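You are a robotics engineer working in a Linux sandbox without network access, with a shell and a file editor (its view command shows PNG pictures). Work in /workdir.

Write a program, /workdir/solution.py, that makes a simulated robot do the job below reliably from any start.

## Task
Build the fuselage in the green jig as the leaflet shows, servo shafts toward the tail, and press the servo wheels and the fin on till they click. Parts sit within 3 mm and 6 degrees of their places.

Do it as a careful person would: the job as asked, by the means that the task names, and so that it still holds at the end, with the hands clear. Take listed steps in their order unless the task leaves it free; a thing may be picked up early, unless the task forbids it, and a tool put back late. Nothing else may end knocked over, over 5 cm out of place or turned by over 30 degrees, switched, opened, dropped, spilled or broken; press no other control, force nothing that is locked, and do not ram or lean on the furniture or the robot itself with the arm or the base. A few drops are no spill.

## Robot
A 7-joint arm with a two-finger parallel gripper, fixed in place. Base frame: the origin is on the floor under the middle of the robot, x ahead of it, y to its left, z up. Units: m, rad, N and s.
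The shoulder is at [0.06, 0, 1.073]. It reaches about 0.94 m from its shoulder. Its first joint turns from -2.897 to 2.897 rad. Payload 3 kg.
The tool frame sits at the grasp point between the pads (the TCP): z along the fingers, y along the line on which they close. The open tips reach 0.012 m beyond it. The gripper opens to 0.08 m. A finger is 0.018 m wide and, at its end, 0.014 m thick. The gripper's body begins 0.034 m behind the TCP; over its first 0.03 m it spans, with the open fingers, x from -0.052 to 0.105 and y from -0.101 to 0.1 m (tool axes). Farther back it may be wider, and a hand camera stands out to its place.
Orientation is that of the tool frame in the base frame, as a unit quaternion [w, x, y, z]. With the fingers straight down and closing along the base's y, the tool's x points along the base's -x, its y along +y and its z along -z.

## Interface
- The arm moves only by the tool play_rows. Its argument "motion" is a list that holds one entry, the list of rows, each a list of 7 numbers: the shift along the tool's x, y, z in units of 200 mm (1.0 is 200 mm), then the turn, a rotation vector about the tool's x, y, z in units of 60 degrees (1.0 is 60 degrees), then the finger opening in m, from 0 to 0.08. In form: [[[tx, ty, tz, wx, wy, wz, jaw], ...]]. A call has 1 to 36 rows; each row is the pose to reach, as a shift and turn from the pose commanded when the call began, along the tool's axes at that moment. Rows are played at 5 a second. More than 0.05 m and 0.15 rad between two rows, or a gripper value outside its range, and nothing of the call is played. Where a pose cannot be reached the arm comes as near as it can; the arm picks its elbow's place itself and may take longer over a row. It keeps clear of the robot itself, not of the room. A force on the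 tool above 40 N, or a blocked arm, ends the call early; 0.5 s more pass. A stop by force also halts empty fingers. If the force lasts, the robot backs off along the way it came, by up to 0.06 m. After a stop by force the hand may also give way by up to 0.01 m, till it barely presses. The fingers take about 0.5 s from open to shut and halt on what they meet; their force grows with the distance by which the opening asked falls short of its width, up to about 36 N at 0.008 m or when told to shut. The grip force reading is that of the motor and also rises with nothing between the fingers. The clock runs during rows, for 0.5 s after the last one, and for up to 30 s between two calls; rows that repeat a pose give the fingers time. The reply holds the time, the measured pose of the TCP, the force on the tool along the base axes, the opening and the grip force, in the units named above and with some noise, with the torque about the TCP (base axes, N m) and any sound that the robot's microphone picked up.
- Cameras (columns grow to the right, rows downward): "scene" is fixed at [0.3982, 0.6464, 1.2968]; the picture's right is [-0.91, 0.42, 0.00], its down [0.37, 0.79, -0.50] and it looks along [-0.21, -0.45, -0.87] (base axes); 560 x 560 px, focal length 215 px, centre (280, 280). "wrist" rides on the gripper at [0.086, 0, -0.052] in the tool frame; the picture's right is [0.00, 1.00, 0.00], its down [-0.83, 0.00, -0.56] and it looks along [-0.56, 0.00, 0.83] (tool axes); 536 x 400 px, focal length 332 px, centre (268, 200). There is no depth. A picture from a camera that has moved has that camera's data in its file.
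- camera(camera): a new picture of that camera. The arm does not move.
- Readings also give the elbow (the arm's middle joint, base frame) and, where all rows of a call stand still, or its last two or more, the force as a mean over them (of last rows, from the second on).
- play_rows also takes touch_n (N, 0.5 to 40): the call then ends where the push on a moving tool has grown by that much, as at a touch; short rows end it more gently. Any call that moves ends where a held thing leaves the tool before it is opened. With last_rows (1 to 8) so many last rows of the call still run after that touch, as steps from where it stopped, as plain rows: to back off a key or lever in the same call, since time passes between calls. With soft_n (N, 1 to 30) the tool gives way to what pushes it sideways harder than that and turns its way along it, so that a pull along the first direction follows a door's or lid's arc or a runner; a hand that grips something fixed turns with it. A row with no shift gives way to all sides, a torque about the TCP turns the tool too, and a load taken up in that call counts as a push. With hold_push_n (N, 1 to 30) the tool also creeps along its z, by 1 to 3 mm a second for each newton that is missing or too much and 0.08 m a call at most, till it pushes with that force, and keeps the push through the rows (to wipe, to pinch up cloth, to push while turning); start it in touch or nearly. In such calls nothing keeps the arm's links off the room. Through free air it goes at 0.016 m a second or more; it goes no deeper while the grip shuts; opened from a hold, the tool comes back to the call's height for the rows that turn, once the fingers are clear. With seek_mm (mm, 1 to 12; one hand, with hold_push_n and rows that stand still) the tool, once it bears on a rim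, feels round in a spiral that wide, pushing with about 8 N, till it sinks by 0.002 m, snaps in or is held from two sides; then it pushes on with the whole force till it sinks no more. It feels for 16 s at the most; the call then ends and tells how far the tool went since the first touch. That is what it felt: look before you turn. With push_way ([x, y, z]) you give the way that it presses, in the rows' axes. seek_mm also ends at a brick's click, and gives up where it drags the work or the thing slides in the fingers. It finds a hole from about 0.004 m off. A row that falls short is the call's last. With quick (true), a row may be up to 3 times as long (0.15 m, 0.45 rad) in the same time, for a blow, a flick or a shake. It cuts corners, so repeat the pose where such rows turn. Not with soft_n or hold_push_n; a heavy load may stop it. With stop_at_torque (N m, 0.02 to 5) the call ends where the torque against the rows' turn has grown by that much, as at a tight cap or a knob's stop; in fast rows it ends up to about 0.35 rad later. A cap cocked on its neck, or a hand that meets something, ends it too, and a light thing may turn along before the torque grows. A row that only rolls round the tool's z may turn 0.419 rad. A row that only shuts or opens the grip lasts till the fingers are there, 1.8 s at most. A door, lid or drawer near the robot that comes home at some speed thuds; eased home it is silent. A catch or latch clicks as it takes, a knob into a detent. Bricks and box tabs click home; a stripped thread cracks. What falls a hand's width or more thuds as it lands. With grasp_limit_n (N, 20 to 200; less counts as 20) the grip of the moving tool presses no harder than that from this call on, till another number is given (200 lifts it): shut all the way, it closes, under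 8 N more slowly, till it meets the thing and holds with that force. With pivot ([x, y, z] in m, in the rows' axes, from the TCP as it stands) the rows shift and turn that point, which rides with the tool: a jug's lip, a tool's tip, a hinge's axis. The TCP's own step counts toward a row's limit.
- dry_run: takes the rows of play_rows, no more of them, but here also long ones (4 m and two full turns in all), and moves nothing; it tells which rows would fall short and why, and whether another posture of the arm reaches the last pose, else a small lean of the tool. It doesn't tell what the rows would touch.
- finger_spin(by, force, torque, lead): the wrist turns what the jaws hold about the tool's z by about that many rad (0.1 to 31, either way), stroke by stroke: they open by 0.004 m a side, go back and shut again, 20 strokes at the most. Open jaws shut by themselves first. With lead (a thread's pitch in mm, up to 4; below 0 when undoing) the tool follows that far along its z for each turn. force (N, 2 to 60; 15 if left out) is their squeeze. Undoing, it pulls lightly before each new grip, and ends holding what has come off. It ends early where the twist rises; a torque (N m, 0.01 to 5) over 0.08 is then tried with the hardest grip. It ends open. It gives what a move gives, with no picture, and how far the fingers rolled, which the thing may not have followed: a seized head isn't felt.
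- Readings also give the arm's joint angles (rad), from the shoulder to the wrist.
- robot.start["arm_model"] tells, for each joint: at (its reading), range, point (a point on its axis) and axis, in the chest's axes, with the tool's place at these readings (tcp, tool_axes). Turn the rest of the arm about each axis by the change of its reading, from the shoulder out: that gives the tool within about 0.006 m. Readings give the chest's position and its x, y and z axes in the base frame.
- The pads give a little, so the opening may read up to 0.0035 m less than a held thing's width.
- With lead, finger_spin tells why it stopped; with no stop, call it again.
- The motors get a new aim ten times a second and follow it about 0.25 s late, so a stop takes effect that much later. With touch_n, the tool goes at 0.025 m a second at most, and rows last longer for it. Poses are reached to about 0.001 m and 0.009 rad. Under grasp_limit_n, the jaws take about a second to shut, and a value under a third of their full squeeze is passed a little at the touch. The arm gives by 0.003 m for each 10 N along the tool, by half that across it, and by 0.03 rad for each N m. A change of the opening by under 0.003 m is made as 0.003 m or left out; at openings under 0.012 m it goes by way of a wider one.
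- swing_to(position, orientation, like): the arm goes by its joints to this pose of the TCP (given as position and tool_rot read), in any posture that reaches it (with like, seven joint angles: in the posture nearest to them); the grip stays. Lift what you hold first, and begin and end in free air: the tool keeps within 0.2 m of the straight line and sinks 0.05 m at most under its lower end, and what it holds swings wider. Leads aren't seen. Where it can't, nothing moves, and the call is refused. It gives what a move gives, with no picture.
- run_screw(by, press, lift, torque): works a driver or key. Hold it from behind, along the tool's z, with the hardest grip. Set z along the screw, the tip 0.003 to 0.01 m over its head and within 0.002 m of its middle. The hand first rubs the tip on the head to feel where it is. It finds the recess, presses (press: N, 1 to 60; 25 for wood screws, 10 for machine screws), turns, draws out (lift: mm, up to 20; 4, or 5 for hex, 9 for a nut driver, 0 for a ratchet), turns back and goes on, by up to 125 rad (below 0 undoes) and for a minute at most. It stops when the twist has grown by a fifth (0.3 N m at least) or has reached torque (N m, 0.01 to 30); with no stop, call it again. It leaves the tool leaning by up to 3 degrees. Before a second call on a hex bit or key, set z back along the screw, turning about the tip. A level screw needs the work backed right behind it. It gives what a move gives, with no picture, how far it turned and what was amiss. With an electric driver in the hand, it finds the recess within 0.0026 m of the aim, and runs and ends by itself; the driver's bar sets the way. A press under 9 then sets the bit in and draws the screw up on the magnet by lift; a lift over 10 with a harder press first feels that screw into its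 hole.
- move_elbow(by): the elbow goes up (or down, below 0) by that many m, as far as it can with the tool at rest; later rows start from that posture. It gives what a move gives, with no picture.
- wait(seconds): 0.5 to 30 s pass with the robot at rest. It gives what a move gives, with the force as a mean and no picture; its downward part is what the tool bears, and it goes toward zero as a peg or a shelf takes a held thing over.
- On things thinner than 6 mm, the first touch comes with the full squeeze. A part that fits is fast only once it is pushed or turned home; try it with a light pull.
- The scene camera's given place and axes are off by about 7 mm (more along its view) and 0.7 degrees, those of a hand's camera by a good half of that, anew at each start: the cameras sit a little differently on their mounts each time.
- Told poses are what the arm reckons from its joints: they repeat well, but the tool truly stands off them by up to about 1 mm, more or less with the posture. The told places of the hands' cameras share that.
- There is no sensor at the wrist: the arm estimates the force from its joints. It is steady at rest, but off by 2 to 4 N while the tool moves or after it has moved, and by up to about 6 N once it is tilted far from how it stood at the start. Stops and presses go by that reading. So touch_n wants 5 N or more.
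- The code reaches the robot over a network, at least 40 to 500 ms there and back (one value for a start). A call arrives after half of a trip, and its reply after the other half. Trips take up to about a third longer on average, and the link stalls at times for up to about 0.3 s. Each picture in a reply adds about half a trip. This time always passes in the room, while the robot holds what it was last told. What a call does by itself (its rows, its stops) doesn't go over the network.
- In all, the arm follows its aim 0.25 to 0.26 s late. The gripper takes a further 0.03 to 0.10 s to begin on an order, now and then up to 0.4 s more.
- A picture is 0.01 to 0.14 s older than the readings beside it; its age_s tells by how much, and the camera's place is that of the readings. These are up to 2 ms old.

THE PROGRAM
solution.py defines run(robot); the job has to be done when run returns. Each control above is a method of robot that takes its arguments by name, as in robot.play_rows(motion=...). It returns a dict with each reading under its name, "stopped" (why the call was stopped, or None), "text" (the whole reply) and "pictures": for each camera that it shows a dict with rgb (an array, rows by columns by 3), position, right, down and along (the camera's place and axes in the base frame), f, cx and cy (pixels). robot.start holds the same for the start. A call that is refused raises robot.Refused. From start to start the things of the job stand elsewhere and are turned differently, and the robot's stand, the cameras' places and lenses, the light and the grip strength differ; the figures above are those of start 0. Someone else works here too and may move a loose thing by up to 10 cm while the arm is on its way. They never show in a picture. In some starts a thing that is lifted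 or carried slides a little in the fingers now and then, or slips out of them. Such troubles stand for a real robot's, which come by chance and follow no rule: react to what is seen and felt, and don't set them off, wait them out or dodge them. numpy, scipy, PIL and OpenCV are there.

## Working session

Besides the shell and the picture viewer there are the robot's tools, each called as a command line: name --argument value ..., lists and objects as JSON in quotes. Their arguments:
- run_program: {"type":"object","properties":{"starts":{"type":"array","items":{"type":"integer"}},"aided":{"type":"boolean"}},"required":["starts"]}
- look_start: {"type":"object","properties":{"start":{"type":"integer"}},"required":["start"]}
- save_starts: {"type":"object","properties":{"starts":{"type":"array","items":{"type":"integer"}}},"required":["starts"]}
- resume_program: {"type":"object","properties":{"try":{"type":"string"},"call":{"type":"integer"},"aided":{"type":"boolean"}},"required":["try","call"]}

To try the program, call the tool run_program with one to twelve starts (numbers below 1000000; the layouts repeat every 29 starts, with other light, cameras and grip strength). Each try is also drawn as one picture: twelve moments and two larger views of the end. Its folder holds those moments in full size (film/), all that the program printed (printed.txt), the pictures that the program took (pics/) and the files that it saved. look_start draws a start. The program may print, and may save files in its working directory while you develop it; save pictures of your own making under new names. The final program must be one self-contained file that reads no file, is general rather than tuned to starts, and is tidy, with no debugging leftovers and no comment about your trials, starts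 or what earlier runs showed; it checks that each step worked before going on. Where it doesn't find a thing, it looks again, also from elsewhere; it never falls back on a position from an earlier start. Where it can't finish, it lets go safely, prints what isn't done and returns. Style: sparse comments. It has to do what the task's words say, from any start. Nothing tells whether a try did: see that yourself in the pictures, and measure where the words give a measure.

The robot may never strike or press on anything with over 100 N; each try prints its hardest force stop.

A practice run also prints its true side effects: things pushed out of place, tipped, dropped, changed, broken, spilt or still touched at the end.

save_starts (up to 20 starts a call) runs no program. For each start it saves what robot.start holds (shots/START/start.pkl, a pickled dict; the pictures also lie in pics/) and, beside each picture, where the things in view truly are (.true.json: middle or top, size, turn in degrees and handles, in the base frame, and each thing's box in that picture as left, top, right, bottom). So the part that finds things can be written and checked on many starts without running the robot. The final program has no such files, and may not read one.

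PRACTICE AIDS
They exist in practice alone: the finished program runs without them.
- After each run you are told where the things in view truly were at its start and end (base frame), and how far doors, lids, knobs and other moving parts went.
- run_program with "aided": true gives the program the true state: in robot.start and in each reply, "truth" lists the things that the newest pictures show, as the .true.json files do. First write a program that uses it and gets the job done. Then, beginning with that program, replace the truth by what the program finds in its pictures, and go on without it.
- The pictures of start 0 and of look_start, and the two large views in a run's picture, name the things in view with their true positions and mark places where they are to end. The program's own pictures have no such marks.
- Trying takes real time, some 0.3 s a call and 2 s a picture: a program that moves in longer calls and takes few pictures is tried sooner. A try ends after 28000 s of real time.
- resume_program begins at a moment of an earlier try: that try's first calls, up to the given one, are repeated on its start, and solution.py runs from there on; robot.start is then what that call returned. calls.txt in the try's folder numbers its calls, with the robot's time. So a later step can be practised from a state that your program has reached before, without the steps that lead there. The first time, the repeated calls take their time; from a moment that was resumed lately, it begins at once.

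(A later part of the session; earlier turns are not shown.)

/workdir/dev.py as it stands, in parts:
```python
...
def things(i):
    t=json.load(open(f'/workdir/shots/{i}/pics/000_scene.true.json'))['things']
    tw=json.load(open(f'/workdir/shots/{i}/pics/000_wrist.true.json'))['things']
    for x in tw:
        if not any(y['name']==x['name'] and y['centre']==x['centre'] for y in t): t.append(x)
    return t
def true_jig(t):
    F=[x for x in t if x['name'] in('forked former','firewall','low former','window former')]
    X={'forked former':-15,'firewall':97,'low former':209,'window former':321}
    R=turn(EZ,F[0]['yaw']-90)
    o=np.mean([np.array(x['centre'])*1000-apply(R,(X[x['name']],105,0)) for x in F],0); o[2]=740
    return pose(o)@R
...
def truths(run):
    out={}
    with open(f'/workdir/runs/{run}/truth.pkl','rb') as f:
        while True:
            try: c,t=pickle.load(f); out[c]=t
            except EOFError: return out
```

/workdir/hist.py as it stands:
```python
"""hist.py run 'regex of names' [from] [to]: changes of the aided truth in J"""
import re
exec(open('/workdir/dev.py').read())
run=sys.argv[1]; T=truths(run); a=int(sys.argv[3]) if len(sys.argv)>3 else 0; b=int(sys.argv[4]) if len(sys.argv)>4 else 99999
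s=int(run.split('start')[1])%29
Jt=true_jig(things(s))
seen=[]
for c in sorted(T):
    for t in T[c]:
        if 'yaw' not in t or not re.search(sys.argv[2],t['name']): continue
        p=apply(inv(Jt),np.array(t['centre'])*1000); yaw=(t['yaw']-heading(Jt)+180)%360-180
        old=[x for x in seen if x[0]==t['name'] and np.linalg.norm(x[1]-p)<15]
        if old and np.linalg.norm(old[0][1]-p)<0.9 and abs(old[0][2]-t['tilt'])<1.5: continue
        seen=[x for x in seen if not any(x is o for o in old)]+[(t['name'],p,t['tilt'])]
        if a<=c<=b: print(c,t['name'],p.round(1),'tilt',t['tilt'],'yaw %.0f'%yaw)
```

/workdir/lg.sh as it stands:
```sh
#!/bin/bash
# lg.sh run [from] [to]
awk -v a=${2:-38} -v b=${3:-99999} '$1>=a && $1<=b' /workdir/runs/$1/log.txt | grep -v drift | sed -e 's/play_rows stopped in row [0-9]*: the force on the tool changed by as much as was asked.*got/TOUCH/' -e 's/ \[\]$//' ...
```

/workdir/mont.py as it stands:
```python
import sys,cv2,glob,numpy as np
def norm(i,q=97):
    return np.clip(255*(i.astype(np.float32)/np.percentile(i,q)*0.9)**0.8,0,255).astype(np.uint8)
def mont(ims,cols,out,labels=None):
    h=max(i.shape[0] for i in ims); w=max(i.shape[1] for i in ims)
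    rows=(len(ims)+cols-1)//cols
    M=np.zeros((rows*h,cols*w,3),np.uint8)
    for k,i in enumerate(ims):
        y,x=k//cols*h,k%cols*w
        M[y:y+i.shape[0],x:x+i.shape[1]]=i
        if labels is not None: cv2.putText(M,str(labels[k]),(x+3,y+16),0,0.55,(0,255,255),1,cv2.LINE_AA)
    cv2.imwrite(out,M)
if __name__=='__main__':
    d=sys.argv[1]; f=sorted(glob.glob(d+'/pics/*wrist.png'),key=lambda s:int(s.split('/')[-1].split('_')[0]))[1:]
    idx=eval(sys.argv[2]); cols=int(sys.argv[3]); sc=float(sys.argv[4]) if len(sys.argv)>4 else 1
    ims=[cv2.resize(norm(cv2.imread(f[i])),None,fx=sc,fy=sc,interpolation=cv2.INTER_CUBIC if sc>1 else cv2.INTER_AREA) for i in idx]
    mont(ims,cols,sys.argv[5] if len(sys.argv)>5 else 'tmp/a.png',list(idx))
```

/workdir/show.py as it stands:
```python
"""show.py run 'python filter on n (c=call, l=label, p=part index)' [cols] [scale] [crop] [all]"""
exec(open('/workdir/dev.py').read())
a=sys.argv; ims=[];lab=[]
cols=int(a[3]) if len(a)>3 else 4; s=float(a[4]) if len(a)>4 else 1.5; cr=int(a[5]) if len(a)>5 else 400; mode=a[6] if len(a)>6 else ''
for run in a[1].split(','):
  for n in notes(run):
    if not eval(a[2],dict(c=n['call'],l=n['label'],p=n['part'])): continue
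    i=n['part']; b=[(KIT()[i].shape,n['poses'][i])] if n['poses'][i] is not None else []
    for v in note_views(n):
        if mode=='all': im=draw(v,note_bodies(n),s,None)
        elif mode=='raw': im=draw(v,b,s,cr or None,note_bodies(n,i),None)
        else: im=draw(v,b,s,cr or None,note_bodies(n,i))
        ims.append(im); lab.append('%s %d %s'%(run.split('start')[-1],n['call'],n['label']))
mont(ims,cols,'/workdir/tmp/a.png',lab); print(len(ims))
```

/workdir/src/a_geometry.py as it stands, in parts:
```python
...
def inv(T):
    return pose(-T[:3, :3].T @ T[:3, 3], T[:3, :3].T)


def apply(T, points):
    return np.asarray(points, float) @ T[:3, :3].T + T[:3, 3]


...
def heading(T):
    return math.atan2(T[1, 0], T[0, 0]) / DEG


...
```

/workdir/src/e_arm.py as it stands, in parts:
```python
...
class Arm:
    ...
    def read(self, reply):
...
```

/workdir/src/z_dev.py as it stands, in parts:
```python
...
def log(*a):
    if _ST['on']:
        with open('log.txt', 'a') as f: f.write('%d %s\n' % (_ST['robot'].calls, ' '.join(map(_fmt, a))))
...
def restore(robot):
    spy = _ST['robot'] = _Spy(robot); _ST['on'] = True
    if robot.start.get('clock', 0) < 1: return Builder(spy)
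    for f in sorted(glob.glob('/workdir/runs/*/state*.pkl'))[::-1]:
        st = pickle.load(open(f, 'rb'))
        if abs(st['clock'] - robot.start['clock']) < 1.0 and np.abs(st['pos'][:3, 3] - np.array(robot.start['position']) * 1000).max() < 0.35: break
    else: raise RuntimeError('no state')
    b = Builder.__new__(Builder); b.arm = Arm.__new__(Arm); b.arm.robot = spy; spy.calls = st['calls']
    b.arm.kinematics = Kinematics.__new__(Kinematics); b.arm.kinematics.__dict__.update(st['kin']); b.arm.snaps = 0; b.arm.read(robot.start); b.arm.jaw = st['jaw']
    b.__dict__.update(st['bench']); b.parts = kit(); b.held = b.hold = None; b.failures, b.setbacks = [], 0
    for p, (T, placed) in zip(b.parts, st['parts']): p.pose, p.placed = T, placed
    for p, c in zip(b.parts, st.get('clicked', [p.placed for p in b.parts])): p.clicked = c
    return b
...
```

View /workdir/tmp/a.png

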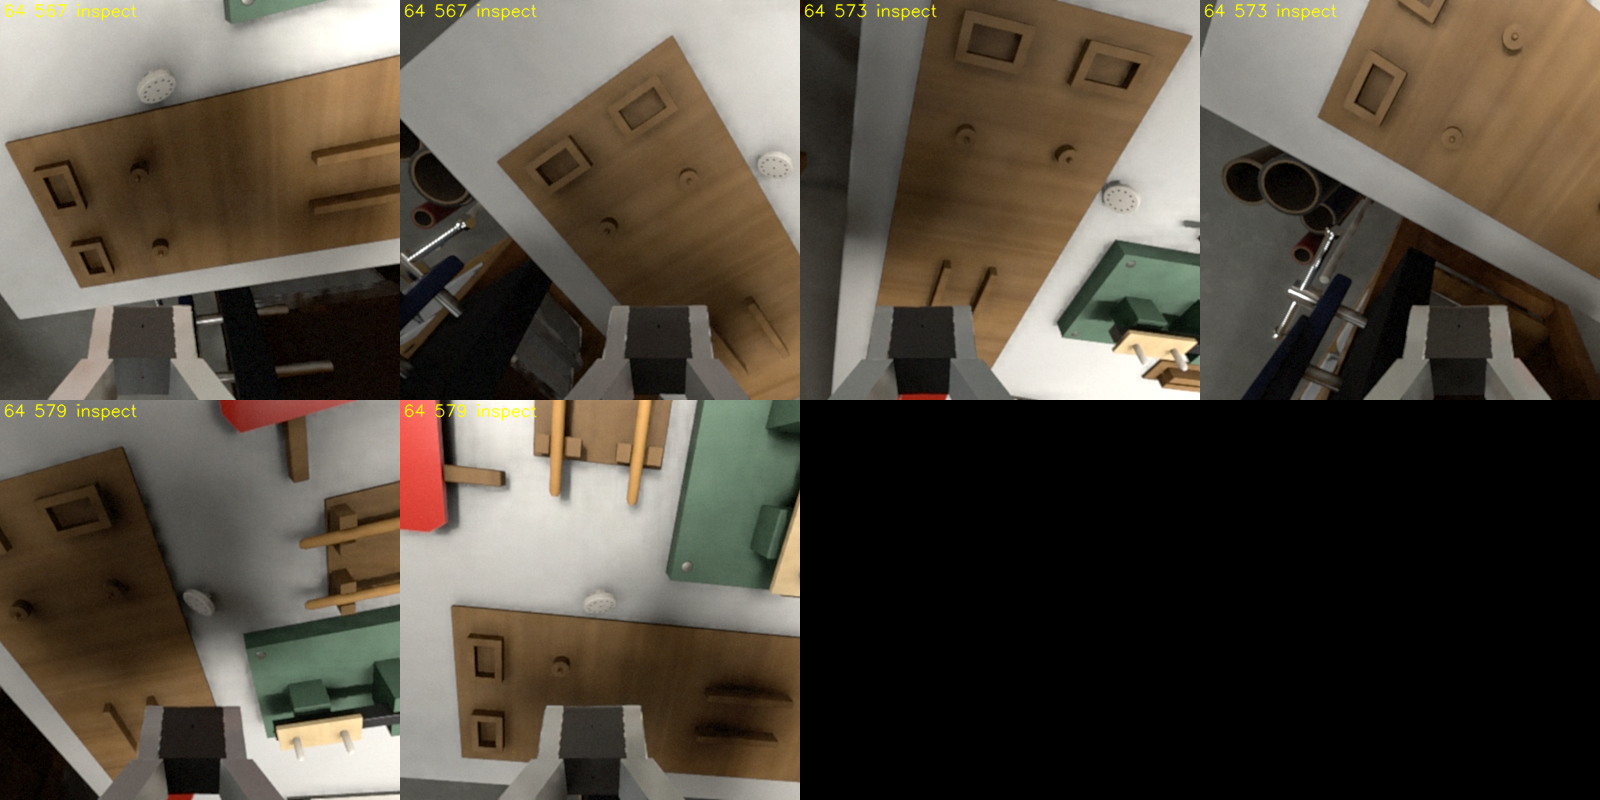

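```bash
cd /workdir; grep -E "=====|TROUBLE|plan|aside|!!" runs/020_start59/log.txt | grep -v TOUCH | awk '$1>380' | cut -c1-135 | head -70
```

```text
405 ===== 9 servo plate clock 640.30 cpu 51.39 real 516.66
436 plan servo plate (225.0 0.0 60.5|0.0 0.0 0.0) (0.0 2.1 11.8|90.0 5.0 180.0) 52 66.00 66.00 False 1.40
482 TROUBLE the servo plate does not go in 
493 ===== 9 servo plate clock 803.50 cpu 57.45 real 700.99
527 plan servo plate (225.0 0.0 60.5|0.0 0.0 0.0) (0.0 0.8 9.0|-90.0 -5.0 180.0) 52 66.00 66.00 False 0.85
536 !! play_rows the force on the tool passed its limit at 40 N (the readings are from  
538 TROUBLE the grip on the servo plate failed 
540 ===== 9 servo plate clock 883.00 cpu 61.63 real 739.69
572 plan servo plate (225.0 0.0 60.5|0.0 0.0 0.0) (0.0 -0.8 9.0|-90.0 5.0 180.0) 52 66.00 66.00 False 0.93
629 TROUBLE the servo plate does not go in 
640 ===== 9 servo plate clock 1058.10 cpu 67.55 real 918.83
674 plan servo plate (225.0 0.0 60.5|0.0 0.0 0.0) (0.0 0.8 9.0|90.0 5.0 180.0) 52 66.00 66.00 False 2.34
727 TROUBLE the servo plate does not go in 
738 ===== 9 servo plate clock 1234.70 cpu 73.17 real 1115.74
770 plan servo plate (225.0 0.0 60.5|0.0 0.0 0.0) (-1.6 0.0 8.9|0.0 -10.0 180.0) 73 80.00 80.00 False 2.32
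800 ===== 10 servo clock 1323.40 cpu 76.04 real 1164.08
806 plan servo (225.0 17.0 62.0|0.0 0.0 0.0) (0.0 0.0 14.7|-90.0 0.0 180.0) 22.80 36.80 44.80 False 1.53
835 ===== 11 servo clock 1375.00 cpu 78.63 real 1198.68
841 plan servo (225.0 -17.0 62.0|0.0 0.0 0.0) (0.0 1.9 15.8|90.0 10.0 180.0) 22.80 31.80 44.80 False 2.52
870 ===== 12 servo wheel clock 1429.40 cpu 81.44 real 1256.03
876 plan servo wheel (230.5 17.0 74.0|0.0 0.0 0.0) (0.0 0.0 13.2|-60.0 0.0 180.0) 21 35.00 35.00 False 0.96
897 !! play_rows  snap
907 ===== 13 servo wheel clock 1482.80 cpu 85.77 real 1299.19
913 plan servo wheel (230.5 -17.0 74.0|0.0 0.0 0.0) (0.0 0.0 13.2|-120.0 0.0 -180.0) 21 35.00 35.00 False 0.96
934 !! play_rows  snap
944 ===== 14 dowel clock 1535.60 cpu 89.55 real 1339.97
977 plan dowel (107.0 0.0 72.0|0.0 0.0 0.0) (0.0 -46.0 3.0|90.0 0.0 180.0) 6 20.00 20.00 False 2.18
1015 ===== 14 dowel clock 1637.10 cpu 92.46 real 1408.69
1034 ===== 14 dowel clock 1663.60 cpu 93.35 real 1427.42
1042 ===== 15 dowel clock 1676.40 cpu 93.94 real 1433.82
1075 plan dowel (163.0 0.0 72.0|0.0 0.0 0.0) (0.0 -46.0 3.0|90.0 0.0 180.0) 6 20.00 20.00 False 1.81
1130 ===== 16 hatch clock 1806.40 cpu 97.99 real 1553.77
1137 aside hatch (-65.0 -125.0 5.0|30.0 0.0 0.0) (18.4 0.0 18.6|0.0 20.0 180.0) 36 50.00 50.00 True 5.34
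1157 ===== 16 hatch clock 1871.40 cpu 102.39 real 1595.22
1191 plan hatch (39.3 0.0 61.0|0.0 0.0 0.0) (0.0 0.0 16.0|0.0 0.0 180.0) 36 50.00 50.00 False 0.25
1198 TROUBLE the fingers met something by the hatch 
1200 ===== 16 hatch clock 1935.30 cpu 104.33 real 1628.54
1234 plan hatch (39.3 0.0 61.0|0.0 0.0 0.0) (16.0 0.0 22.0|0.0 0.0 180.0) 36 50.00 50.00 False 1.06
1261 ===== 17 tailplane clock 2024.60 cpu 106.64 real 1675.43
1267 find tailplane (529.2 -255.0 86.9|-173.1 2.4 -89.2) 0.19 -0.18
1276 find tailplane (231.5 154.8 24.2|-118.5 -34.6 18.0) 0.76 -0.41
1282 find tailplane (188.5 55.4 26.3|-85.1 87.0 -175.1) 0.57 -0.68
1291 find tailplane (-121.1 -142.9 6.0|-46.6 -8.6 2.4) 0.78 0.51
1297 find tailplane (-133.2 -147.9 1.7|119.1 -0.1 0.0) 0.82 0.78
1297 plan tailplane (465.0 0.0 53.0|0.0 0.0 0.0) (0.0 4.4 13.0|-90.0 20.0 180.0) 58 72.00 72.00 False 2.79
1307 TROUBLE no free way for the arm 
1307 TROUBLE again no free way for the arm
1307 TROUBLE again no free way for the arm
1307 TROUBLE again no free way for the arm
1311 ===== 17 tailplane clock 2099.80 cpu 115.87 real 1722.15
1319 find tailplane (-132.8 -147.9 2.0|119.2 0.5 0.1) 0.80 0.71
1319 plan tailplane (465.0 0.0 53.0|0.0 0.0 0.0) (0.0 4.4 13.0|-90.0 20.0 180.0) 58 72.00 72.00 False 5.79
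1330 TROUBLE no free way for the arm 
1330 TROUBLE again no free way for the arm
1330 TROUBLE again no free way for the arm
1330 TROUBLE again no free way for the arm
1334 ===== 17 tailplane clock 2148.20 cpu 123.91 real 1753.15
1341 find tailplane (-132.7 -148.4 2.1|119.1 0.5 -0.1) 0.80 0.74
1341 plan tailplane (465.0 0.0 53.0|0.0 0.0 0.0) (0.0 0.5 13.6|90.0 -35.0 180.0) 58 72.00 72.00 False 6.36
1352 TROUBLE no free way for the arm 
1352 TROUBLE again no free way for the arm
1352 TROUBLE again no free way for the arm
1352 TROUBLE again no free way for the arm
1356 ===== 17 tailplane clock 2187.70 cpu 128.63 real 1780.14
1368 find tailplane (-132.8 -147.1 1.6|119.8 -0.0 -0.0) 0.82 0.72
1368 plan tailplane (465.0 0.0 53.0|0.0 0.0 0.0) (0.0 0.5 13.6|90.0 -35.0 180.0) 58 72.00 72.00 False 9.36
1378 TROUBLE no free way for the arm 
1378 TROUBLE again no free way for the arm
1378 TROUBLE again no free way for the arm
1378 TROUBLE again no free way for the arm
```

```bash
cd /workdir && W=130 ./lg.sh 020_start59 405 482; python3 hist.py 020_start59 "side|plate|former|firewall" 380 800 | head -50;  python3 hist.py 020_start59 "tailplane"
```

```text
405 ===== 9 servo plate clock 640.30 cpu 51.39 real 516.66
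411 find servo plate (445.7 -183.9 17.5|-78.3 .1 .1) .71 .87
421 squared 252 0 65.80 [.5, -1.2, 2.6]
434 squared 39 0 65.80 [0, -.7, 2.1]
436 plan servo plate (225.0 0 60.5|0 0 0) (0 2.1 11.8|90.0 5.0 180.0) 52 66.00 66.00 False 1.40
442 pre-grasp .75 .82 [0 .3 .3|-.1 -.1 0]
444 down True 25.32 [-.1, -1.5, 1.8] [-.4 -.1 -4.1|-.2 .1 -.1]
446 gripped 51.30 52 [0, -1.5, 1.2] [0 0 -4.0|-.2 .2 0]
451   firm .61 .70 slid .61 .70 .04
451 in hand False [.1 .1 -.3|.4 -.4 -.4]
451 base side .68 [.2 -.4 -.4|-.1 0 -.2]
451 base side .50 [.3 -.3 -.1|-.1 .1 -.2]
454   firm .64 .73 slid .65 .73 .05
454 in hand False [.2 .1 -.3|.3 -.4 -.4]
454 base side .67 [.1 -.6 -.3|-.1 0 -.1]
454 base side .47 [.2 -.5 -.1|0 .1 -.1]
455 lined up [0 -.2 -2.4|0 0 -.2]
456 !! play_rows TOUCH 
456 pushed 11.26 [-.4, -1.3, 2.2] [-.9 0 -11.2|0 0 .3]
458   firm .70 .75 slid .70 .75 .04
458 in hand False [.2 .1 -.3|.3 -.4 -.4]
459 bore 12 {'seek_mm': 3} 11.08 [4.0, -3.2, 9.9] [-2.9 -.4 -10.9|-.1 .2 .1]
462   firm .72 .76 slid .73 .76 .07
462 in hand False [.2 .1 -.4|.3 -.7 -.3]
462 base side .69 [-.1 -.6 -.2|-.1 0 0]
462 base side .51 [-.6 -.2 .1|.4 0 -.2]
465   firm .70 .75 slid .70 .75 .07
465 in hand False [.2 .1 -.4|.3 -.7 -.3]
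465 base side .68 [0 -.6 -.2|-.1 0 -.1]
465 base side .46 [-.5 0 .1|.5 .1 -.2]
466 lined up [.4 .5 -2.0|.2 .2 -.4]
467 !! play_rows TOUCH 
467 pushed 11.00 [.7, -1.4, .3] [-.6 0 -11.0|.1 .1 .1]
469   firm .68 .76 slid .68 .76 .06
469 in hand False [.2 .1 -.5|.3 -1.0 -.3]
470 bore 12 {'seek_mm': 3} 10.91 [3.1, -3.6, 8.3] [-3.8 -.5 -10.7|-.4 0 -3.1]
473   firm .71 .76 slid .71 .76 .09
473 in hand False [.2 .1 -.6|.3 -1.1 -.3]
473 base side .69 [-.4 -.5 -.2|-.1 0 -.1]
473 base side .47 [-.7 .2 -.1|.2 .2 -.1]
476   firm .69 .75 slid .69 .75 .09
476 in hand False [.2 .1 -.6|.2 -1.1 -.3]
476 base side .66 [-.5 -.5 -.1|0 0 0]
476 base side .50 [-.8 0 0|.2 .2 -.1]
477 lined up [.4 0 -2.1|0 .1 0]
478 !! play_rows TOUCH 
478 pushed 11.08 [1.1, -1.3, .8] [-.2 .1 -11.1|.2 .1 0]
480   firm .69 .77 slid .69 .77 .09
480 in hand False [.2 .1 -.6|.2 -1.3 -.2]
481 bore 12 {'seek_mm': 3} 10.82 [2.6, -2.6, 8.3] [-4.6 .2 -10.5|-.4 0 -2.7]
482 TROUBLE the servo plate does not go in 
396 forked former [179.7  -0.5  42. ] tilt 0 yaw 0
396 fuselage side [134.4  30.6  49. ] tilt 0 yaw 0
445 servo plate [ 445.6 -184.4   18. ] tilt 1 yaw -78
447 servo plate [ 445.6 -184.4   43. ] tilt 1 yaw -78
448 servo plate [ 445.6 -184.4  107. ] tilt 1 yaw -78
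449 servo plate [2.257e+02 2.000e-01 1.020e+02] tilt 1 yaw 0
452 servo plate [2.228e+02 2.000e-01 7.600e+01] tilt 1 yaw 0
455 servo plate [224.9  -0.5  72. ] tilt 0 yaw 0
456 forked former [180.4   0.2  42. ] tilt 0 yaw 0
456 firewall [-0.6  0.2 33. ] tilt 0 yaw -180
456 fuselage side [135.1  31.3  49. ] tilt 1 yaw 0
457 servo plate [225.7  -1.2  72. ] tilt 0 yaw 0
458 servo plate [224.9  -0.5  72. ] tilt 0 yaw 0
459 forked former [179.7  -0.5  42. ] tilt 0 yaw 0
459 low former [2.695e+02 2.000e-01 2.900e+01] tilt 0 yaw 0
459 window former [89.2 -0.5 42. ] tilt 0 yaw 0
459 fuselage side [133.7 -32.4  49. ] tilt 4 yaw 0
459 fuselage side [134.4  30.6  49. ] tilt 0 yaw 0
459 servo plate [224.2  -2.7  72. ] tilt 0 yaw 0
460 window former [89.2 -0.5 43. ] tilt 0 yaw 0
460 fuselage side [134.4 -31.6  49. ] tilt 1 yaw 0
460 servo plate [222.8  -4.1  76. ] tilt 0 yaw 0
463 servo plate [224.9  -0.5  77. ] tilt 0 yaw 0
466 window former [89.9  0.2 42. ] tilt 0 yaw 0
466 fuselage side [133.7 -30.9  49. ] tilt 0 yaw 0
466 servo plate [224.9  -0.5  72. ] tilt 0 yaw 0
467 window former [89.9  0.2 43. ] tilt 0 yaw 0
467 servo plate [2.242e+02 2.000e-01 7.200e+01] tilt 0 yaw 0
468 servo plate [223.5  -0.5  72. ] tilt 0 yaw 0
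470 forked former [179.    0.2  42. ] tilt 0 yaw 0
470 window former [89.2 -0.5 43. ] tilt 1 yaw 0
470 fuselage side [133.7 -32.4  49. ] tilt 3 yaw 0
470 servo plate [224.2  -4.1  72. ] tilt 0 yaw 3
471 forked former [179.7  -0.5  42. ] tilt 0 yaw 0
471 fuselage side [133.7 -30.9  49. ] tilt 0 yaw 0
471 servo plate [223.5  -4.8  76. ] tilt 1 yaw 3
474 servo plate [224.9  -0.5  77. ] tilt 0 yaw 0
475 servo plate [223.5  -0.5  76. ] tilt 0 yaw 0
477 forked former [179.    0.2  42. ] tilt 0 yaw 0
477 window former [89.9  0.2 42. ] tilt 0 yaw 0
477 servo plate [2.242e+02 2.000e-01 7.100e+01] tilt 0 yaw 0
478 forked former [179.7  -0.5  42. ] tilt 0 yaw 0
478 servo plate [2.242e+02 2.000e-01 7.200e+01] tilt 0 yaw 0
479 window former [89.2 -0.5 42. ] tilt 0 yaw 0
479 fuselage side [134.4 -31.6  49. ] tilt 0 yaw 0
479 servo plate [224.2  -1.2  72. ] tilt 0 yaw 0
481 fuselage side [133.7 -32.4  49. ] tilt 4 yaw 0
481 servo plate [224.2  -4.1  72. ] tilt 0 yaw 3
482 low former [2.695e+02 2.000e-01 3.000e+01] tilt 1 yaw 0
482 fuselage side [133.7 -30.9  49. ] tilt 0 yaw 0
1 tailplane [ 409.5 -185.1   14. ] tilt 0 yaw 90
445 tailplane [ 407.4 -194.3   14. ] tilt 1 yaw 101
447 tailplane [ 407.4 -194.3   39. ] tilt 1 yaw 101
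448 tailplane [ 407.4 -194.3  103. ] tilt 1 yaw 101
449 tailplane [227.8 -38.7  99. ] tilt 0 yaw 179
452 tailplane [225.7 -39.4  72. ] tilt 1 yaw 179
455 tailplane [227.1 -39.4  68. ] tilt 0 yaw 179
457 tailplane [227.1 -40.8  68. ] tilt 0 yaw 178
459 tailplane [225.7 -42.3  68. ] tilt 0 yaw 178
460 tailplane [224.2 -43.7  72. ] tilt 0 yaw 178
462 tailplane [224.9 -43.   72. ] tilt 0 yaw 178
463 tailplane [226.4 -40.1  73. ] tilt 0 yaw 178
466 tailplane [227.1 -39.4  68. ] tilt 0 yaw 178
467 tailplane [225.7 -39.4  68. ] tilt 0 yaw 178
470 tailplane [227.8 -43.   68. ] tilt 0 yaw -179
471 tailplane [227.8 -44.4  72. ] tilt 1 yaw -179
474 tailplane [226.4 -40.1  73. ] tilt 0 yaw 178
477 tailplane [225.7 -39.4  68. ] tilt 0 yaw 178
479 tailplane [225.7 -40.8  69. ] tilt 0 yaw 178
481 tailplane [227.8 -44.4  68. ] tilt 0 yaw -180
482 tailplane [227.1 -45.1  73. ] tilt 0 yaw -179
483 tailplane [227.1 -45.1 101. ] tilt 0 yaw -179
484 tailplane [-129.3 -146.9   99. ] tilt 0 yaw 118
485 tailplane [-129.3 -146.9   39. ] tilt 0 yaw 117
488 tailplane [-129.3 -146.9   14. ] tilt 0 yaw 118
489 tailplane [-129.3 -146.9    2. ] tilt 0 yaw 118
536 tailplane [-130.  -146.2    2. ] tilt 0 yaw 118
582 tailplane [-130.7 -146.9   27. ] tilt 0 yaw 118
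583 tailplane [-129.3 -145.5  115. ] tilt 0 yaw 118
584 tailplane [222.1  40.5  98. ] tilt 1 yaw -2
585 tailplane [222.8  39.8  98. ] tilt 1 yaw -2
587 tailplane [222.8  41.2  73. ] tilt 0 yaw -2
590 tailplane [224.9  40.5  69. ] tilt 1 yaw -3
594 tailplane [230.6  37.6  68. ] tilt 0 yaw -5
595 tailplane [230.6  36.2  72. ] tilt 1 yaw -5
598 tailplane [222.8  39.8  73. ] tilt 0 yaw -3
601 tailplane [224.9  40.5  69. ] tilt 1 yaw -3
602 tailplane [224.2  39.8  70. ] tilt 1 yaw -3
605 tailplane [232.   34.8  68. ] tilt 0 yaw -3
606 tailplane [232.   33.4  72. ] tilt 0 yaw -3
609 tailplane [224.2  39.8  73. ] tilt 0 yaw -4
610 tailplane [224.2  39.8  74. ] tilt 0 yaw -4
612 tailplane [224.9  40.5  68. ] tilt 0 yaw -4
613 tailplane [224.9  40.5  83. ] tilt 0 yaw -4
616 tailplane [225.7  41.2  68. ] tilt 0 yaw -4
617 tailplane [223.5  40.5  83. ] tilt 0 yaw -4
620 tailplane [225.7  41.2  69. ] tilt 0 yaw -4
621 tailplane [222.8  39.8  83. ] tilt 0 yaw -4
622 tailplane [223.5  40.5  83. ] tilt 0 yaw -4
624 tailplane [224.9  41.9  68. ] tilt 0 yaw -4
625 tailplane [224.9  41.9  69. ] tilt 0 yaw -4
626 tailplane [224.9  40.5  69. ] tilt 0 yaw -4
628 tailplane [231.3  41.2  68. ] tilt 0 yaw -8
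629 tailplane [232.7  39.8  72. ] tilt 0 yaw -7
630 tailplane [232.7  39.8 101. ] tilt 0 yaw -7
631 tailplane [-132.1 -145.5  102. ] tilt 0 yaw 115
632 tailplane [-130.7 -145.5   42. ] tilt 0 yaw 116
633 tailplane [-131.4 -146.2   42. ] tilt 0 yaw 116
635 tailplane [-130.7 -146.9   17. ] tilt 0 yaw 116
636 tailplane [-132.1 -145.5    4. ] tilt 0 yaw 116
637 tailplane [-132.1 -145.5    2. ] tilt 0 yaw 116
684 tailplane [-131.4 -146.2   25. ] tilt 0 yaw 116
685 tailplane [-132.1 -145.5  112. ] tilt 0 yaw 116
686 tailplane [224.9 -40.1  98. ] tilt 0 yaw 176
689 tailplane [225.7 -40.8  73. ] tilt 0 yaw 176
692 tailplane [225.7 -40.8  68. ] tilt 0 yaw 176
693 tailplane [225.7 -40.8  83. ] tilt 0 yaw 176
698 tailplane [224.9 -41.5  68. ] tilt 0 yaw 176
700 tailplane [229.9 -43.7  68. ] tilt 0 yaw -179
701 tailplane [228.5 -45.1  73. ] tilt 0 yaw -180
704 tailplane [224.9 -41.5  73. ] tilt 0 yaw 176
707 tailplane [226.4 -41.5  68. ] tilt 0 yaw 176
708 tailplane [226.4 -43.   68. ] tilt 0 yaw 176
709 tailplane [225.7 -42.3  68. ] tilt 0 yaw 176
711 tailplane [224.2 -42.3  68. ] tilt 0 yaw 178
712 tailplane [222.1 -43.   73. ] tilt 0 yaw 178
713 tailplane [222.8 -42.3  73. ] tilt 0 yaw 178
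715 tailplane [226.4 -43.   72. ] tilt 0 yaw 177
718 tailplane [225.7 -42.3  68. ] tilt 0 yaw 177
719 tailplane [225.7 -42.3  83. ] tilt 0 yaw 177
722 tailplane [226.4 -41.5  68. ] tilt 0 yaw 178
723 tailplane [227.1 -42.3  68. ] tilt 0 yaw 177
724 tailplane [226.4 -43.   68. ] tilt 0 yaw 177
726 tailplane [224.2 -42.3  68. ] tilt 0 yaw 178
727 tailplane [223.5 -43.   72. ] tilt 0 yaw 178
728 tailplane [223.5 -43.  100. ] tilt 1 yaw 178
729 tailplane [-132.8 -147.6  102. ] tilt 0 yaw 119
730 tailplane [-132.8 -147.6   44. ] tilt 5 yaw 118
733 tailplane [-132.8 -147.6   18. ] tilt 5 yaw 118
734 tailplane [-132.8 -147.6    2. ] tilt 0 yaw 119
1154 tailplane [-133.6 -148.3    2. ] tilt 0 yaw 119
1198 tailplane [-132.8 -147.6    2. ] tilt 0 yaw 119
1242 tailplane [-133.6 -148.3    2. ] tilt 0 yaw 119
1307 tailplane [-133.6 -148.3   26. ] tilt 0 yaw 119
1328 tailplane [-132.8 -147.6    3. ] tilt 1 yaw 119
1330 tailplane [-133.6 -148.3   27. ] tilt 1 yaw 119
1331 tailplane [-133.6 -148.3    3. ] tilt 0 yaw 119
1332 tailplane [-133.6 -148.3    2. ] tilt 0 yaw 119
1350 tailplane [-132.8 -147.6    3. ] tilt 0 yaw 120
1352 tailplane [-132.1 -148.3   27. ] tilt 0 yaw 120
1353 tailplane [-133.6 -146.9    2. ] tilt 0 yaw 120
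1378 tailplane [-133.6 -146.9   27. ] tilt 0 yaw 120
1398 tailplane [-132.8 -146.2    2. ] tilt 0 yaw 120
1400 tailplane [-132.8 -146.2   27. ] tilt 0 yaw 120
1401 tailplane [-134.3 -146.2    2. ] tilt 0 yaw 120
1421 tailplane [-133.6 -146.9    2. ] tilt 0 yaw 121
1423 tailplane [-133.6 -146.9   27. ] tilt 0 yaw 120
1424 tailplane [-133.6 -145.5    2. ] tilt 0 yaw 121
1445 tailplane [-132.8 -146.2   27. ] tilt 0 yaw 121
```

```bash
cd /workdir && cat > sm.py <<'EOF'
"""sm.py run-prefix: one line per run: steps per part (a=aside, p=plan, T=trouble)"""
import sys,glob,re
for d in sorted(glob.glob('/workdir/runs/'+sys.argv[1]+'*')):
    out=[]; last=None; res='-'
    try: L=open(d+'/log.txt').read().splitlines()
    except FileNotFoundError: continue
    for l in L:
        w=l.split()
        if w[1]=='=====':
            if w[2]!=last: out.append(' %s:'%w[2]); last=w[2]
            out.append('.')
        elif w[1]=='aside': out.append('a(%s)'%w[2][:4])
        elif w[1]=='plan': out.append('p')
        elif w[1]=='TROUBLE': out.append('T')
        elif w[1]=='DROP': out.append('D')
        elif w[1]=='astray' and w[2]!='[]': out.append(' ASTRAY'+''.join(w[2:]))
        elif w[1]=='RESULT': res=' '.join(w[2:4])
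        elif 'left the tool' in l: out.append('S')
        elif '40 N' in l: out.append('F')
    s=re.sub(r' \d+:\.p(?= )','',''.join(out)+' ')
    print(d.split('start')[-1],'L%d'%(int(d.split('start')[-1])%29),res,s[:330])
EOF
python3 sm.py 020
```

```text
58 L0 []  0:.a(boom).a(batt).a(batt).p 14:.p. 16:.p.a(hatc).p 18:.p. ASTRAY['dowel','dowel'] 14:.. 15:.. 
59 L1 ['tailplane', 'fin']  0:.a(boom).p 9:.pT.pFT.pT.pT.p 14:.p.. 16:.a(hatc).pT.p 17:.pTTTT.pTTTT.pTTTT.pTTTT.pTTTT.a(tail)TTTT.a(tail)TTTT 
60 L2 []  1:.a(rece).p 12:.p... 16:.p..a(hatc).p 18:.p. ASTRAY['dowel','dowel'] 14:.. 15:.T.. 
61 L3 ['low former',  0:.a(boom)ST.p 5:.pST.T.T.T.T.T.T 
62 L4 []  8:.a(boom).p 14:.p.. 16:.a(hatc)ST.p 18:.p. ASTRAY['dowel','hatch'] 14:.. 16:..a(hatc).p..a(hatc).p..a(hatc).p...a(hatc).p..a(hatc).p ASTRAY['servo','servowheel','servowheel','dowel','dowel','hatch'] 14:.. 15:. 16:.a(hatc).p ASTRAY['hatch'].a(hatc).p 
63 L5 []  8:.a(boom).p 10:.p.. 18:.p. ASTRAY['servo','servo','servowheel','servowheel','dowel'] 14:.. 
64 L6 ['servo wheel',  13:.pST.T.T.T.T.T.T 
65 L7 ['servo plate',  0:.a(boom).p 9:.pFT.pFT.pT.pFT.pTTTT.TTTT.TTTT 
66 L8 []  0:.a(batt).p 10:.p.. 11:.a(serv)T.a(serv).p 12:.pFT.p 14:.p.. 18:.p. ASTRAY['dowel','dowel'] 14:.. 15:.. ASTRAY['battery'] 
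67 L9 ['servo wheel',  12:.pFST.T.T.T.T.T.T 
68 L10 []  0:.a(boom).p 11:.a(serv).p 18:.p. ASTRAY['dowel'] 14:.. 
69 L11 []  0:.a(boom).p 1:.a(rece).a(rece).p 6:.pST.p 16:.a(hatc).p 18:.p. ASTRAY['dowel'] 14:.. 
```

```bash
cd /workdir && cat > fin.py <<'EOF'
"""fin.py run-prefix: last true offsets (aided runs) of the parts from their goals; prints those over a limit"""
exec(open('/workdir/dev.py').read())
NAMES={'small battery':[0],'receiver':[1],'firewall':[2],'window former':[3],'forked former':[4],'low former':[5],'fuselage side':[6,7],'tail boom':[8],'servo plate':[9],'micro servo':[10,11],'servo wheel':[12,13],'wing dowel':[14,15],'nose hatch':[16],'tailplane':[17],'tail fin':[18]}
G={0:(45,0,35),1:(135,0,40),2:(0,0,32.5),3:(90,0,42),4:(180,0,42),5:(270,0,29),6:(135,31,49),7:(135,-31,49),8:(330,0,49.5),9:(225,0,60.5),10:(225,17,62),11:(225,-17,62),12:(230.5,17,78.5),13:(230.5,-17,78.5),14:(107,0,72),15:(163,0,72),16:(39.3,0,69.5),17:(465,0,53),18:(469,0,96)}
lim=float(sys.argv[2]) if len(sys.argv)>2 else 1.6
for d in sorted(glob.glob('/workdir/runs/'+sys.argv[1]+'*')):
    run=os.path.basename(d)
    if not os.path.exists(d+'/truth.pkl'): continue
    T=truths(run); Jt=true_jig(things(int(run.split('start')[1])%29)); last={}
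    for c in sorted(T):
        for t in T[c]:
            if 'yaw' in t and t['name'] in NAMES:
                p=apply(inv(Jt),np.array(t['centre'])*1000); k=min(NAMES[t['name']],key=lambda k:np.linalg.norm(p-G[k]))
                if np.linalg.norm(p-G[k])<20: last[k]=(p-G[k],t['tilt'],(t['yaw']-heading(Jt)+45)%90-45,c)
    s=''
    for k in range(19):
        if k not in last: s+=' %d:?'%k; continue
        e,tilt,yaw,c=last[k]
        if np.linalg.norm(e)>lim or (k not in(14,15) and min(tilt,180-tilt)>2) or (abs(yaw)>2 and k not in (12,13)): s+=' %d:(%.1f %.1f %.1f t%d y%.0f)'%(k,*e,tilt,yaw)
    print(run[4:],s)
EOF
python3 fin.py 020; W=130 ./lg.sh 020_start62 1 99999 | grep -E "check (hatch|dowel)|astray" | head -40
```

```text
start58 
start59  10:(0.7 1.6 0.0 t0 y0) 14:(-0.1 7.2 0.0 t9 y0) 15:(0.4 -2.7 0.0 t9 y0) 17:? 18:?
start60  12:? 13:? 18:?
start61  5:? 6:? 7:? 8:? 9:? 10:? 11:? 12:? 13:? 14:? 15:? 16:? 17:? 18:?
start62  12:? 13:? 16:(0.9 -2.1 -0.5 t0 y0) 18:?
start63  12:(1.0 -2.5 0.5 t0 y-5)
start64  13:? 14:? 15:? 16:? 17:? 18:?
start65  9:? 10:? 11:? 12:? 13:? 14:? 15:? 16:? 17:? 18:?
start66 
start67  12:? 13:? 14:? 15:? 16:? 17:? 18:?
start68  12:? 13:? 18:?
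start69  12:? 13:? 18:?
684 check dowel .39 .69 [-.6 -6.4 .2|.1 0 -.2]
782 check dowel .45 .59 [-.4 .4 .1|-.4 0 -.2]
867 check hatch .49 .50 [.4 -1.9 -.4|-1.0 -.6 .1]
958 check dowel .52 .68 [-.5 5.6 -1.0|-.5 0 -.2]
958 check dowel .50 .72 [-.6 -1.0 -.9|-.2 0 0]
958 check hatch .45 .53 [.8 -2.7 .8|-.6 -1.6 -.7]
958 astray ['dowel', 'hatch']
1093 check hatch .49 .50 [.3 -2.5 -.8|-2.8 1.1 .1]
1200 check hatch .45 .51 [0 2.7 -.1|-1.3 -.9 .3]
1305 check hatch .49 .52 [-.2 -2.3 -.4|-.9 -.7 .1]
1432 check hatch .49 .51 [-.3 -2.4 -.4|-.9 -.8 .1]
1539 check hatch .46 .49 [-.2 2.0 -.8|1.8 -.2 -.3]
1554 check dowel .54 .68 [-.3 8.7 -.8|.1 0 0]
1554 check dowel .49 .73 [-.3 3.1 -1.0|-.1 0 -.2]
1554 check hatch .46 .52 [.5 3.1 1.4|1.5 -1.2 -1.6]
1554 astray ['servo', 'servo wheel', 'servo wheel', 'dowel', 'dowel', 'hatch']
1701 check hatch .47 .51 [.8 1.0 -.1|-1.2 -.8 .2]
1716 check dowel .54 .72 [-.1 0 -.8|.3 0 -.5]
1716 check dowel .51 .70 [0 .9 -1.1|-.1 0 -1.1]
1716 check hatch .46 .55 [-.2 1.1 -3.2|2.3 .5 -.1]
1716 astray ['hatch']
1803 check hatch .46 .51 [1.3 -1.2 .4|-.4 -1.0 .1]
1818 check dowel .55 .69 [-.1 -.3 -.8|.3 0 -.4]
1818 check dowel .51 .70 [.1 .7 -1.0|-.1 0 -.9]
1818 check hatch .45 .54 [.6 -1.6 -.5|-.9 -1.5 -.7]
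```

```bash
cd /workdir && sed -i 's/^exec(open(.\/workdir\/dev.py.).read())$/&\nnp.set_printoptions(suppress=True)/' hist.py; W=130 ./lg.sh 020_start62 845 867; python3 hist.py 020_start62 "side|hatch|firewall|window" 845 868; W=130 ./lg.sh 020_start62 1175 1200;  python3 hist.py 020_start62 "side|hatch|firewall|window" 1175 1201
```

```text
846 down False 21.52 [1.3, .2, -.1] [-.4 .6 .2|.2 -.2 -.1]
848 gripped 35.30 36 [-.3, .4, .6] [-.2 .7 .5|.2 -.2 -.1]
854   firm .61 .46 slid .61 .46 .05
854 in hand False [.5 -.1 .6|.8 0 .5]
857   firm .58 .51 slid .58 .51 .06
857 in hand False [.5 -.1 .6|.9 0 .5]
858 lined up [-.2 -.1 .2|-.3 .4 -.1]
859 pushed -.93 [1.0, -.8, 3.3] [-.2 -.6 .9|-.1 0 -.1]
859 centre [.2, -.6, 0]
867 check hatch .49 .50 [.4 -1.9 -.4|-1.0 -.6 .1]
847 nose hatch [465.2 243.2  14. ] tilt 0 yaw 21
849 nose hatch [465.9 242.5  39. ] tilt 0 yaw 21
850 nose hatch [465.2 243.2 270. ] tilt 0 yaw 21
851 nose hatch [ 40.2  -0.7 169. ] tilt 1 yaw 0
852 nose hatch [ 40.9  -0.  109. ] tilt 1 yaw 0
855 nose hatch [38.8 -0.7 85. ] tilt 1 yaw 0
856 nose hatch [39.5 -0.  85. ] tilt 1 yaw 0
858 nose hatch [39.5 -0.  77. ] tilt 0 yaw 0
859 nose hatch [39.5 -0.  69. ] tilt 0 yaw 0
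860 firewall [-0.8 -0.7 33. ] tilt 0 yaw 0
860 window former [89.7 -0.7 42. ] tilt 0 yaw -180
860 nose hatch [39.5 -2.8 69. ] tilt 0 yaw 0
860 fuselage side [134.3 -32.5  49. ] tilt 3 yaw 0
1178 pre-grasp .61 .57 [-.4 -.3 -.3|.2 .5 0]
1180 down False 21.67 [1.0, .3, .4] [.1 0 .5|-.1 -.1 -.1]
1182 gripped 35.30 36 [1.0, .4, .4] [.1 0 .4|-.1 -.1 0]
1187   firm .56 .42 slid .56 .42 .02
1187 in hand False [.2 -.2 -.4|.1 -.5 .1]
1190   firm .54 .50 slid .54 .50 .02
1190 in hand False [.1 -.2 -.2|.1 -.1 .1]
1191 lined up [.5 .4 .6|-.1 0 .2]
1192 pushed -1.02 [0, .7, 1.7] [-.4 -.8 1.0|-.2 .1 -.4]
1192 centre [.4, -.8, 0]
1200 check hatch .45 .51 [0 2.7 -.1|-1.3 -.9 .3]
1181 nose hatch [ -80.  -140.7   14. ] tilt 0 yaw -90
1183 nose hatch [ -79.3 -140.    39. ] tilt 0 yaw -90
1184 nose hatch [ -79.3 -140.   127. ] tilt 0 yaw -90
1185 nose hatch [ 40.2   0.7 109. ] tilt 0 yaw 0
1188 nose hatch [40.2 -0.7 85. ] tilt 1 yaw 0
1191 nose hatch [40.2 -0.7 76. ] tilt 0 yaw 0
1192 nose hatch [38.8  0.7 69. ] tilt 0 yaw 0
1193 firewall [-0.8  0.7 33. ] tilt 0 yaw 0
1193 window former [89.7  0.7 42. ] tilt 0 yaw -180
1193 nose hatch [38.8  3.5 69. ] tilt 0 yaw 0
1193 fuselage side [134.3  32.5  49. ] tilt 5 yaw 0
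1193 fuselage side [135.  -30.4  49. ] tilt 0 yaw 0
1194 firewall [-0.1 -0.  33. ] tilt 0 yaw 0
1194 window former [89. -0. 42.] tilt 0 yaw -180
1194 nose hatch [39.5  2.8 69. ] tilt 0 yaw 0
1194 fuselage side [134.3 -31.1  49. ] tilt 1 yaw 0
```

```bash
cd /workdir && W=130 ./lg.sh 020_start62 650 684 | grep -vE "firm|in hand"; python3 hist.py 020_start62 "dowel|side" 660 960 | tail -42
```

```text
654 pre-grasp .68 .89 [0 .4 -.4|.9 0 .2]
656 down False 21.68 [.1, 1.7, -1.4] [.4 .2 -.2|.1 .1 .3]
658 gripped 4.60 6 [-.4, 2.3, -.9] [.9 -.3 .2|-.2 -.1 .3]
663 base side .00 [.2 0 0|0 0 0]
663 base side .00 [-.4 0 -.2|0 0 0]
666 base side .00 [.2 0 0|0 0 0]
666 base side .00 [-.4 0 -.2|0 0 0]
667 lined up [-.1 -.1 -.2|-.4 .1 -.1]
668 pushed 68.01 [.9, 1.1, -.7] [-68.0 -.4 .2|.4 .1 -.2]
670 base side .36 [-.5 .4 0|.4 -.2 .1]
670 base side .00 [-.4 0 -.2|0 0 0]
670 threaded [[-.9, 0, -.1], [0, 0, 0]]
671 pushed 22.32 [1.5, .9, -.6] [-22.3 0 -.6|0 -.2 -.3]
673 base side .57 [-.5 -.3 .2|-.1 0 .1]
673 base side .00 [-.4 0 -.2|0 0 0]
674 pushed 10.45 [2.4, 2.4, -1.0] [-10.4 .1 1.0|-.2 0 0]
676 base side .57 [-.5 -.4 .2|0 .2 .1]
676 base side .00 [-.4 0 -.2|0 0 0]
676 threaded [[.1, -.2, .1], [0, 0, 0]]
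677 pushed .05 [1.4, .4, 0] [0 .1 0|.1 .3 .1]
677 centre [.6, .2, 0]
684 check dowel .39 .69 [-.6 -6.4 .2|.1 0 -.2]
671 fuselage side [133.6  30.4  49. ] tilt 0 yaw 0
672 fuselage side [134.3  31.1  49. ] tilt 0 yaw 0
674 wing dowel [106.    9.9  72. ] tilt 9 yaw 0
674 fuselage side [135.   30.4  49. ] tilt 0 yaw 0
677 wing dowel [106.  -0.  73.] tilt 9 yaw 0
677 fuselage side [133.6  30.4  49. ] tilt 0 yaw 0
677 fuselage side [134.3 -32.5  49. ] tilt 5 yaw 0
678 wing dowel [106.  -0.  72.] tilt 9 yaw 0
678 fuselage side [134.3  31.1  49. ] tilt 0 yaw 0
701 wing dowel [106.    4.2  72. ] tilt 9 yaw 0
701 fuselage side [134.3  31.1  49. ] tilt 2 yaw 0
701 fuselage side [134.3 -31.1  49. ] tilt 0 yaw 0
702 wing dowel [106.7   4.9  72. ] tilt 9 yaw 0
703 wing dowel [106.    4.2  72. ] tilt 18 yaw 0
730 wing dowel [106.    4.2  72. ] tilt 12 yaw 0
730 fuselage side [134.3  31.1  49. ] tilt 0 yaw 0
757 wing dowel [ 410.  -120.2   45. ] tilt 9 yaw 90
758 wing dowel [ 410.  -120.2  108. ] tilt 9 yaw 90
759 wing dowel [163.3 -91.2  95. ] tilt 9 yaw 0
762 wing dowel [161.8 -92.6  73. ] tilt 10 yaw 0
765 wing dowel [163.3 -84.2  71. ] tilt 9 yaw 0
766 wing dowel [161.8 -68.6  72. ] tilt 9 yaw 0
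766 wing dowel [106.7   4.9  72. ] tilt 12 yaw 0
769 wing dowel [162.5 -22.6  72. ] tilt 9 yaw 0
769 wing dowel [106.7   4.9  72. ] tilt 9 yaw 0
772 wing dowel [161.8 -10.6  72. ] tilt 9 yaw 0
772 wing dowel [106.    7.1  72. ] tilt 9 yaw 0
772 fuselage side [134.3  32.5  49. ] tilt 4 yaw 0
775 wing dowel [161.8   0.7  72. ] tilt 9 yaw 0
821 fuselage side [135.   31.8  49. ] tilt 3 yaw 0
822 wing dowel [162.5  -0.   72. ] tilt 9 yaw 0
822 wing dowel [106.7   6.4  72. ] tilt 9 yaw 0
822 fuselage side [134.3  31.1  49. ] tilt 1 yaw 0
859 wing dowel [161.8   0.7  72. ] tilt 9 yaw 0
859 wing dowel [106.    7.1  72. ] tilt 9 yaw 0
860 wing dowel [162.5  -1.4  72. ] tilt 9 yaw 0
860 wing dowel [106.7   4.9  72. ] tilt 9 yaw 0
860 fuselage side [134.3 -32.5  49. ] tilt 3 yaw 0
893 fuselage side [135.   30.4  49. ] tilt 0 yaw 0
894 fuselage side [134.3  31.1  49. ] tilt 0 yaw 0
928 fuselage side [135.   30.4  49. ] tilt 0 yaw 0
933 fuselage side [134.3  31.1  49. ] tilt 0 yaw 0
```

```bash
cd /workdir && python3 show.py 020_start62 "l=='check' and p in (14,15)" 2 2.2 640 && echo ok
```

```text
4
ok
```

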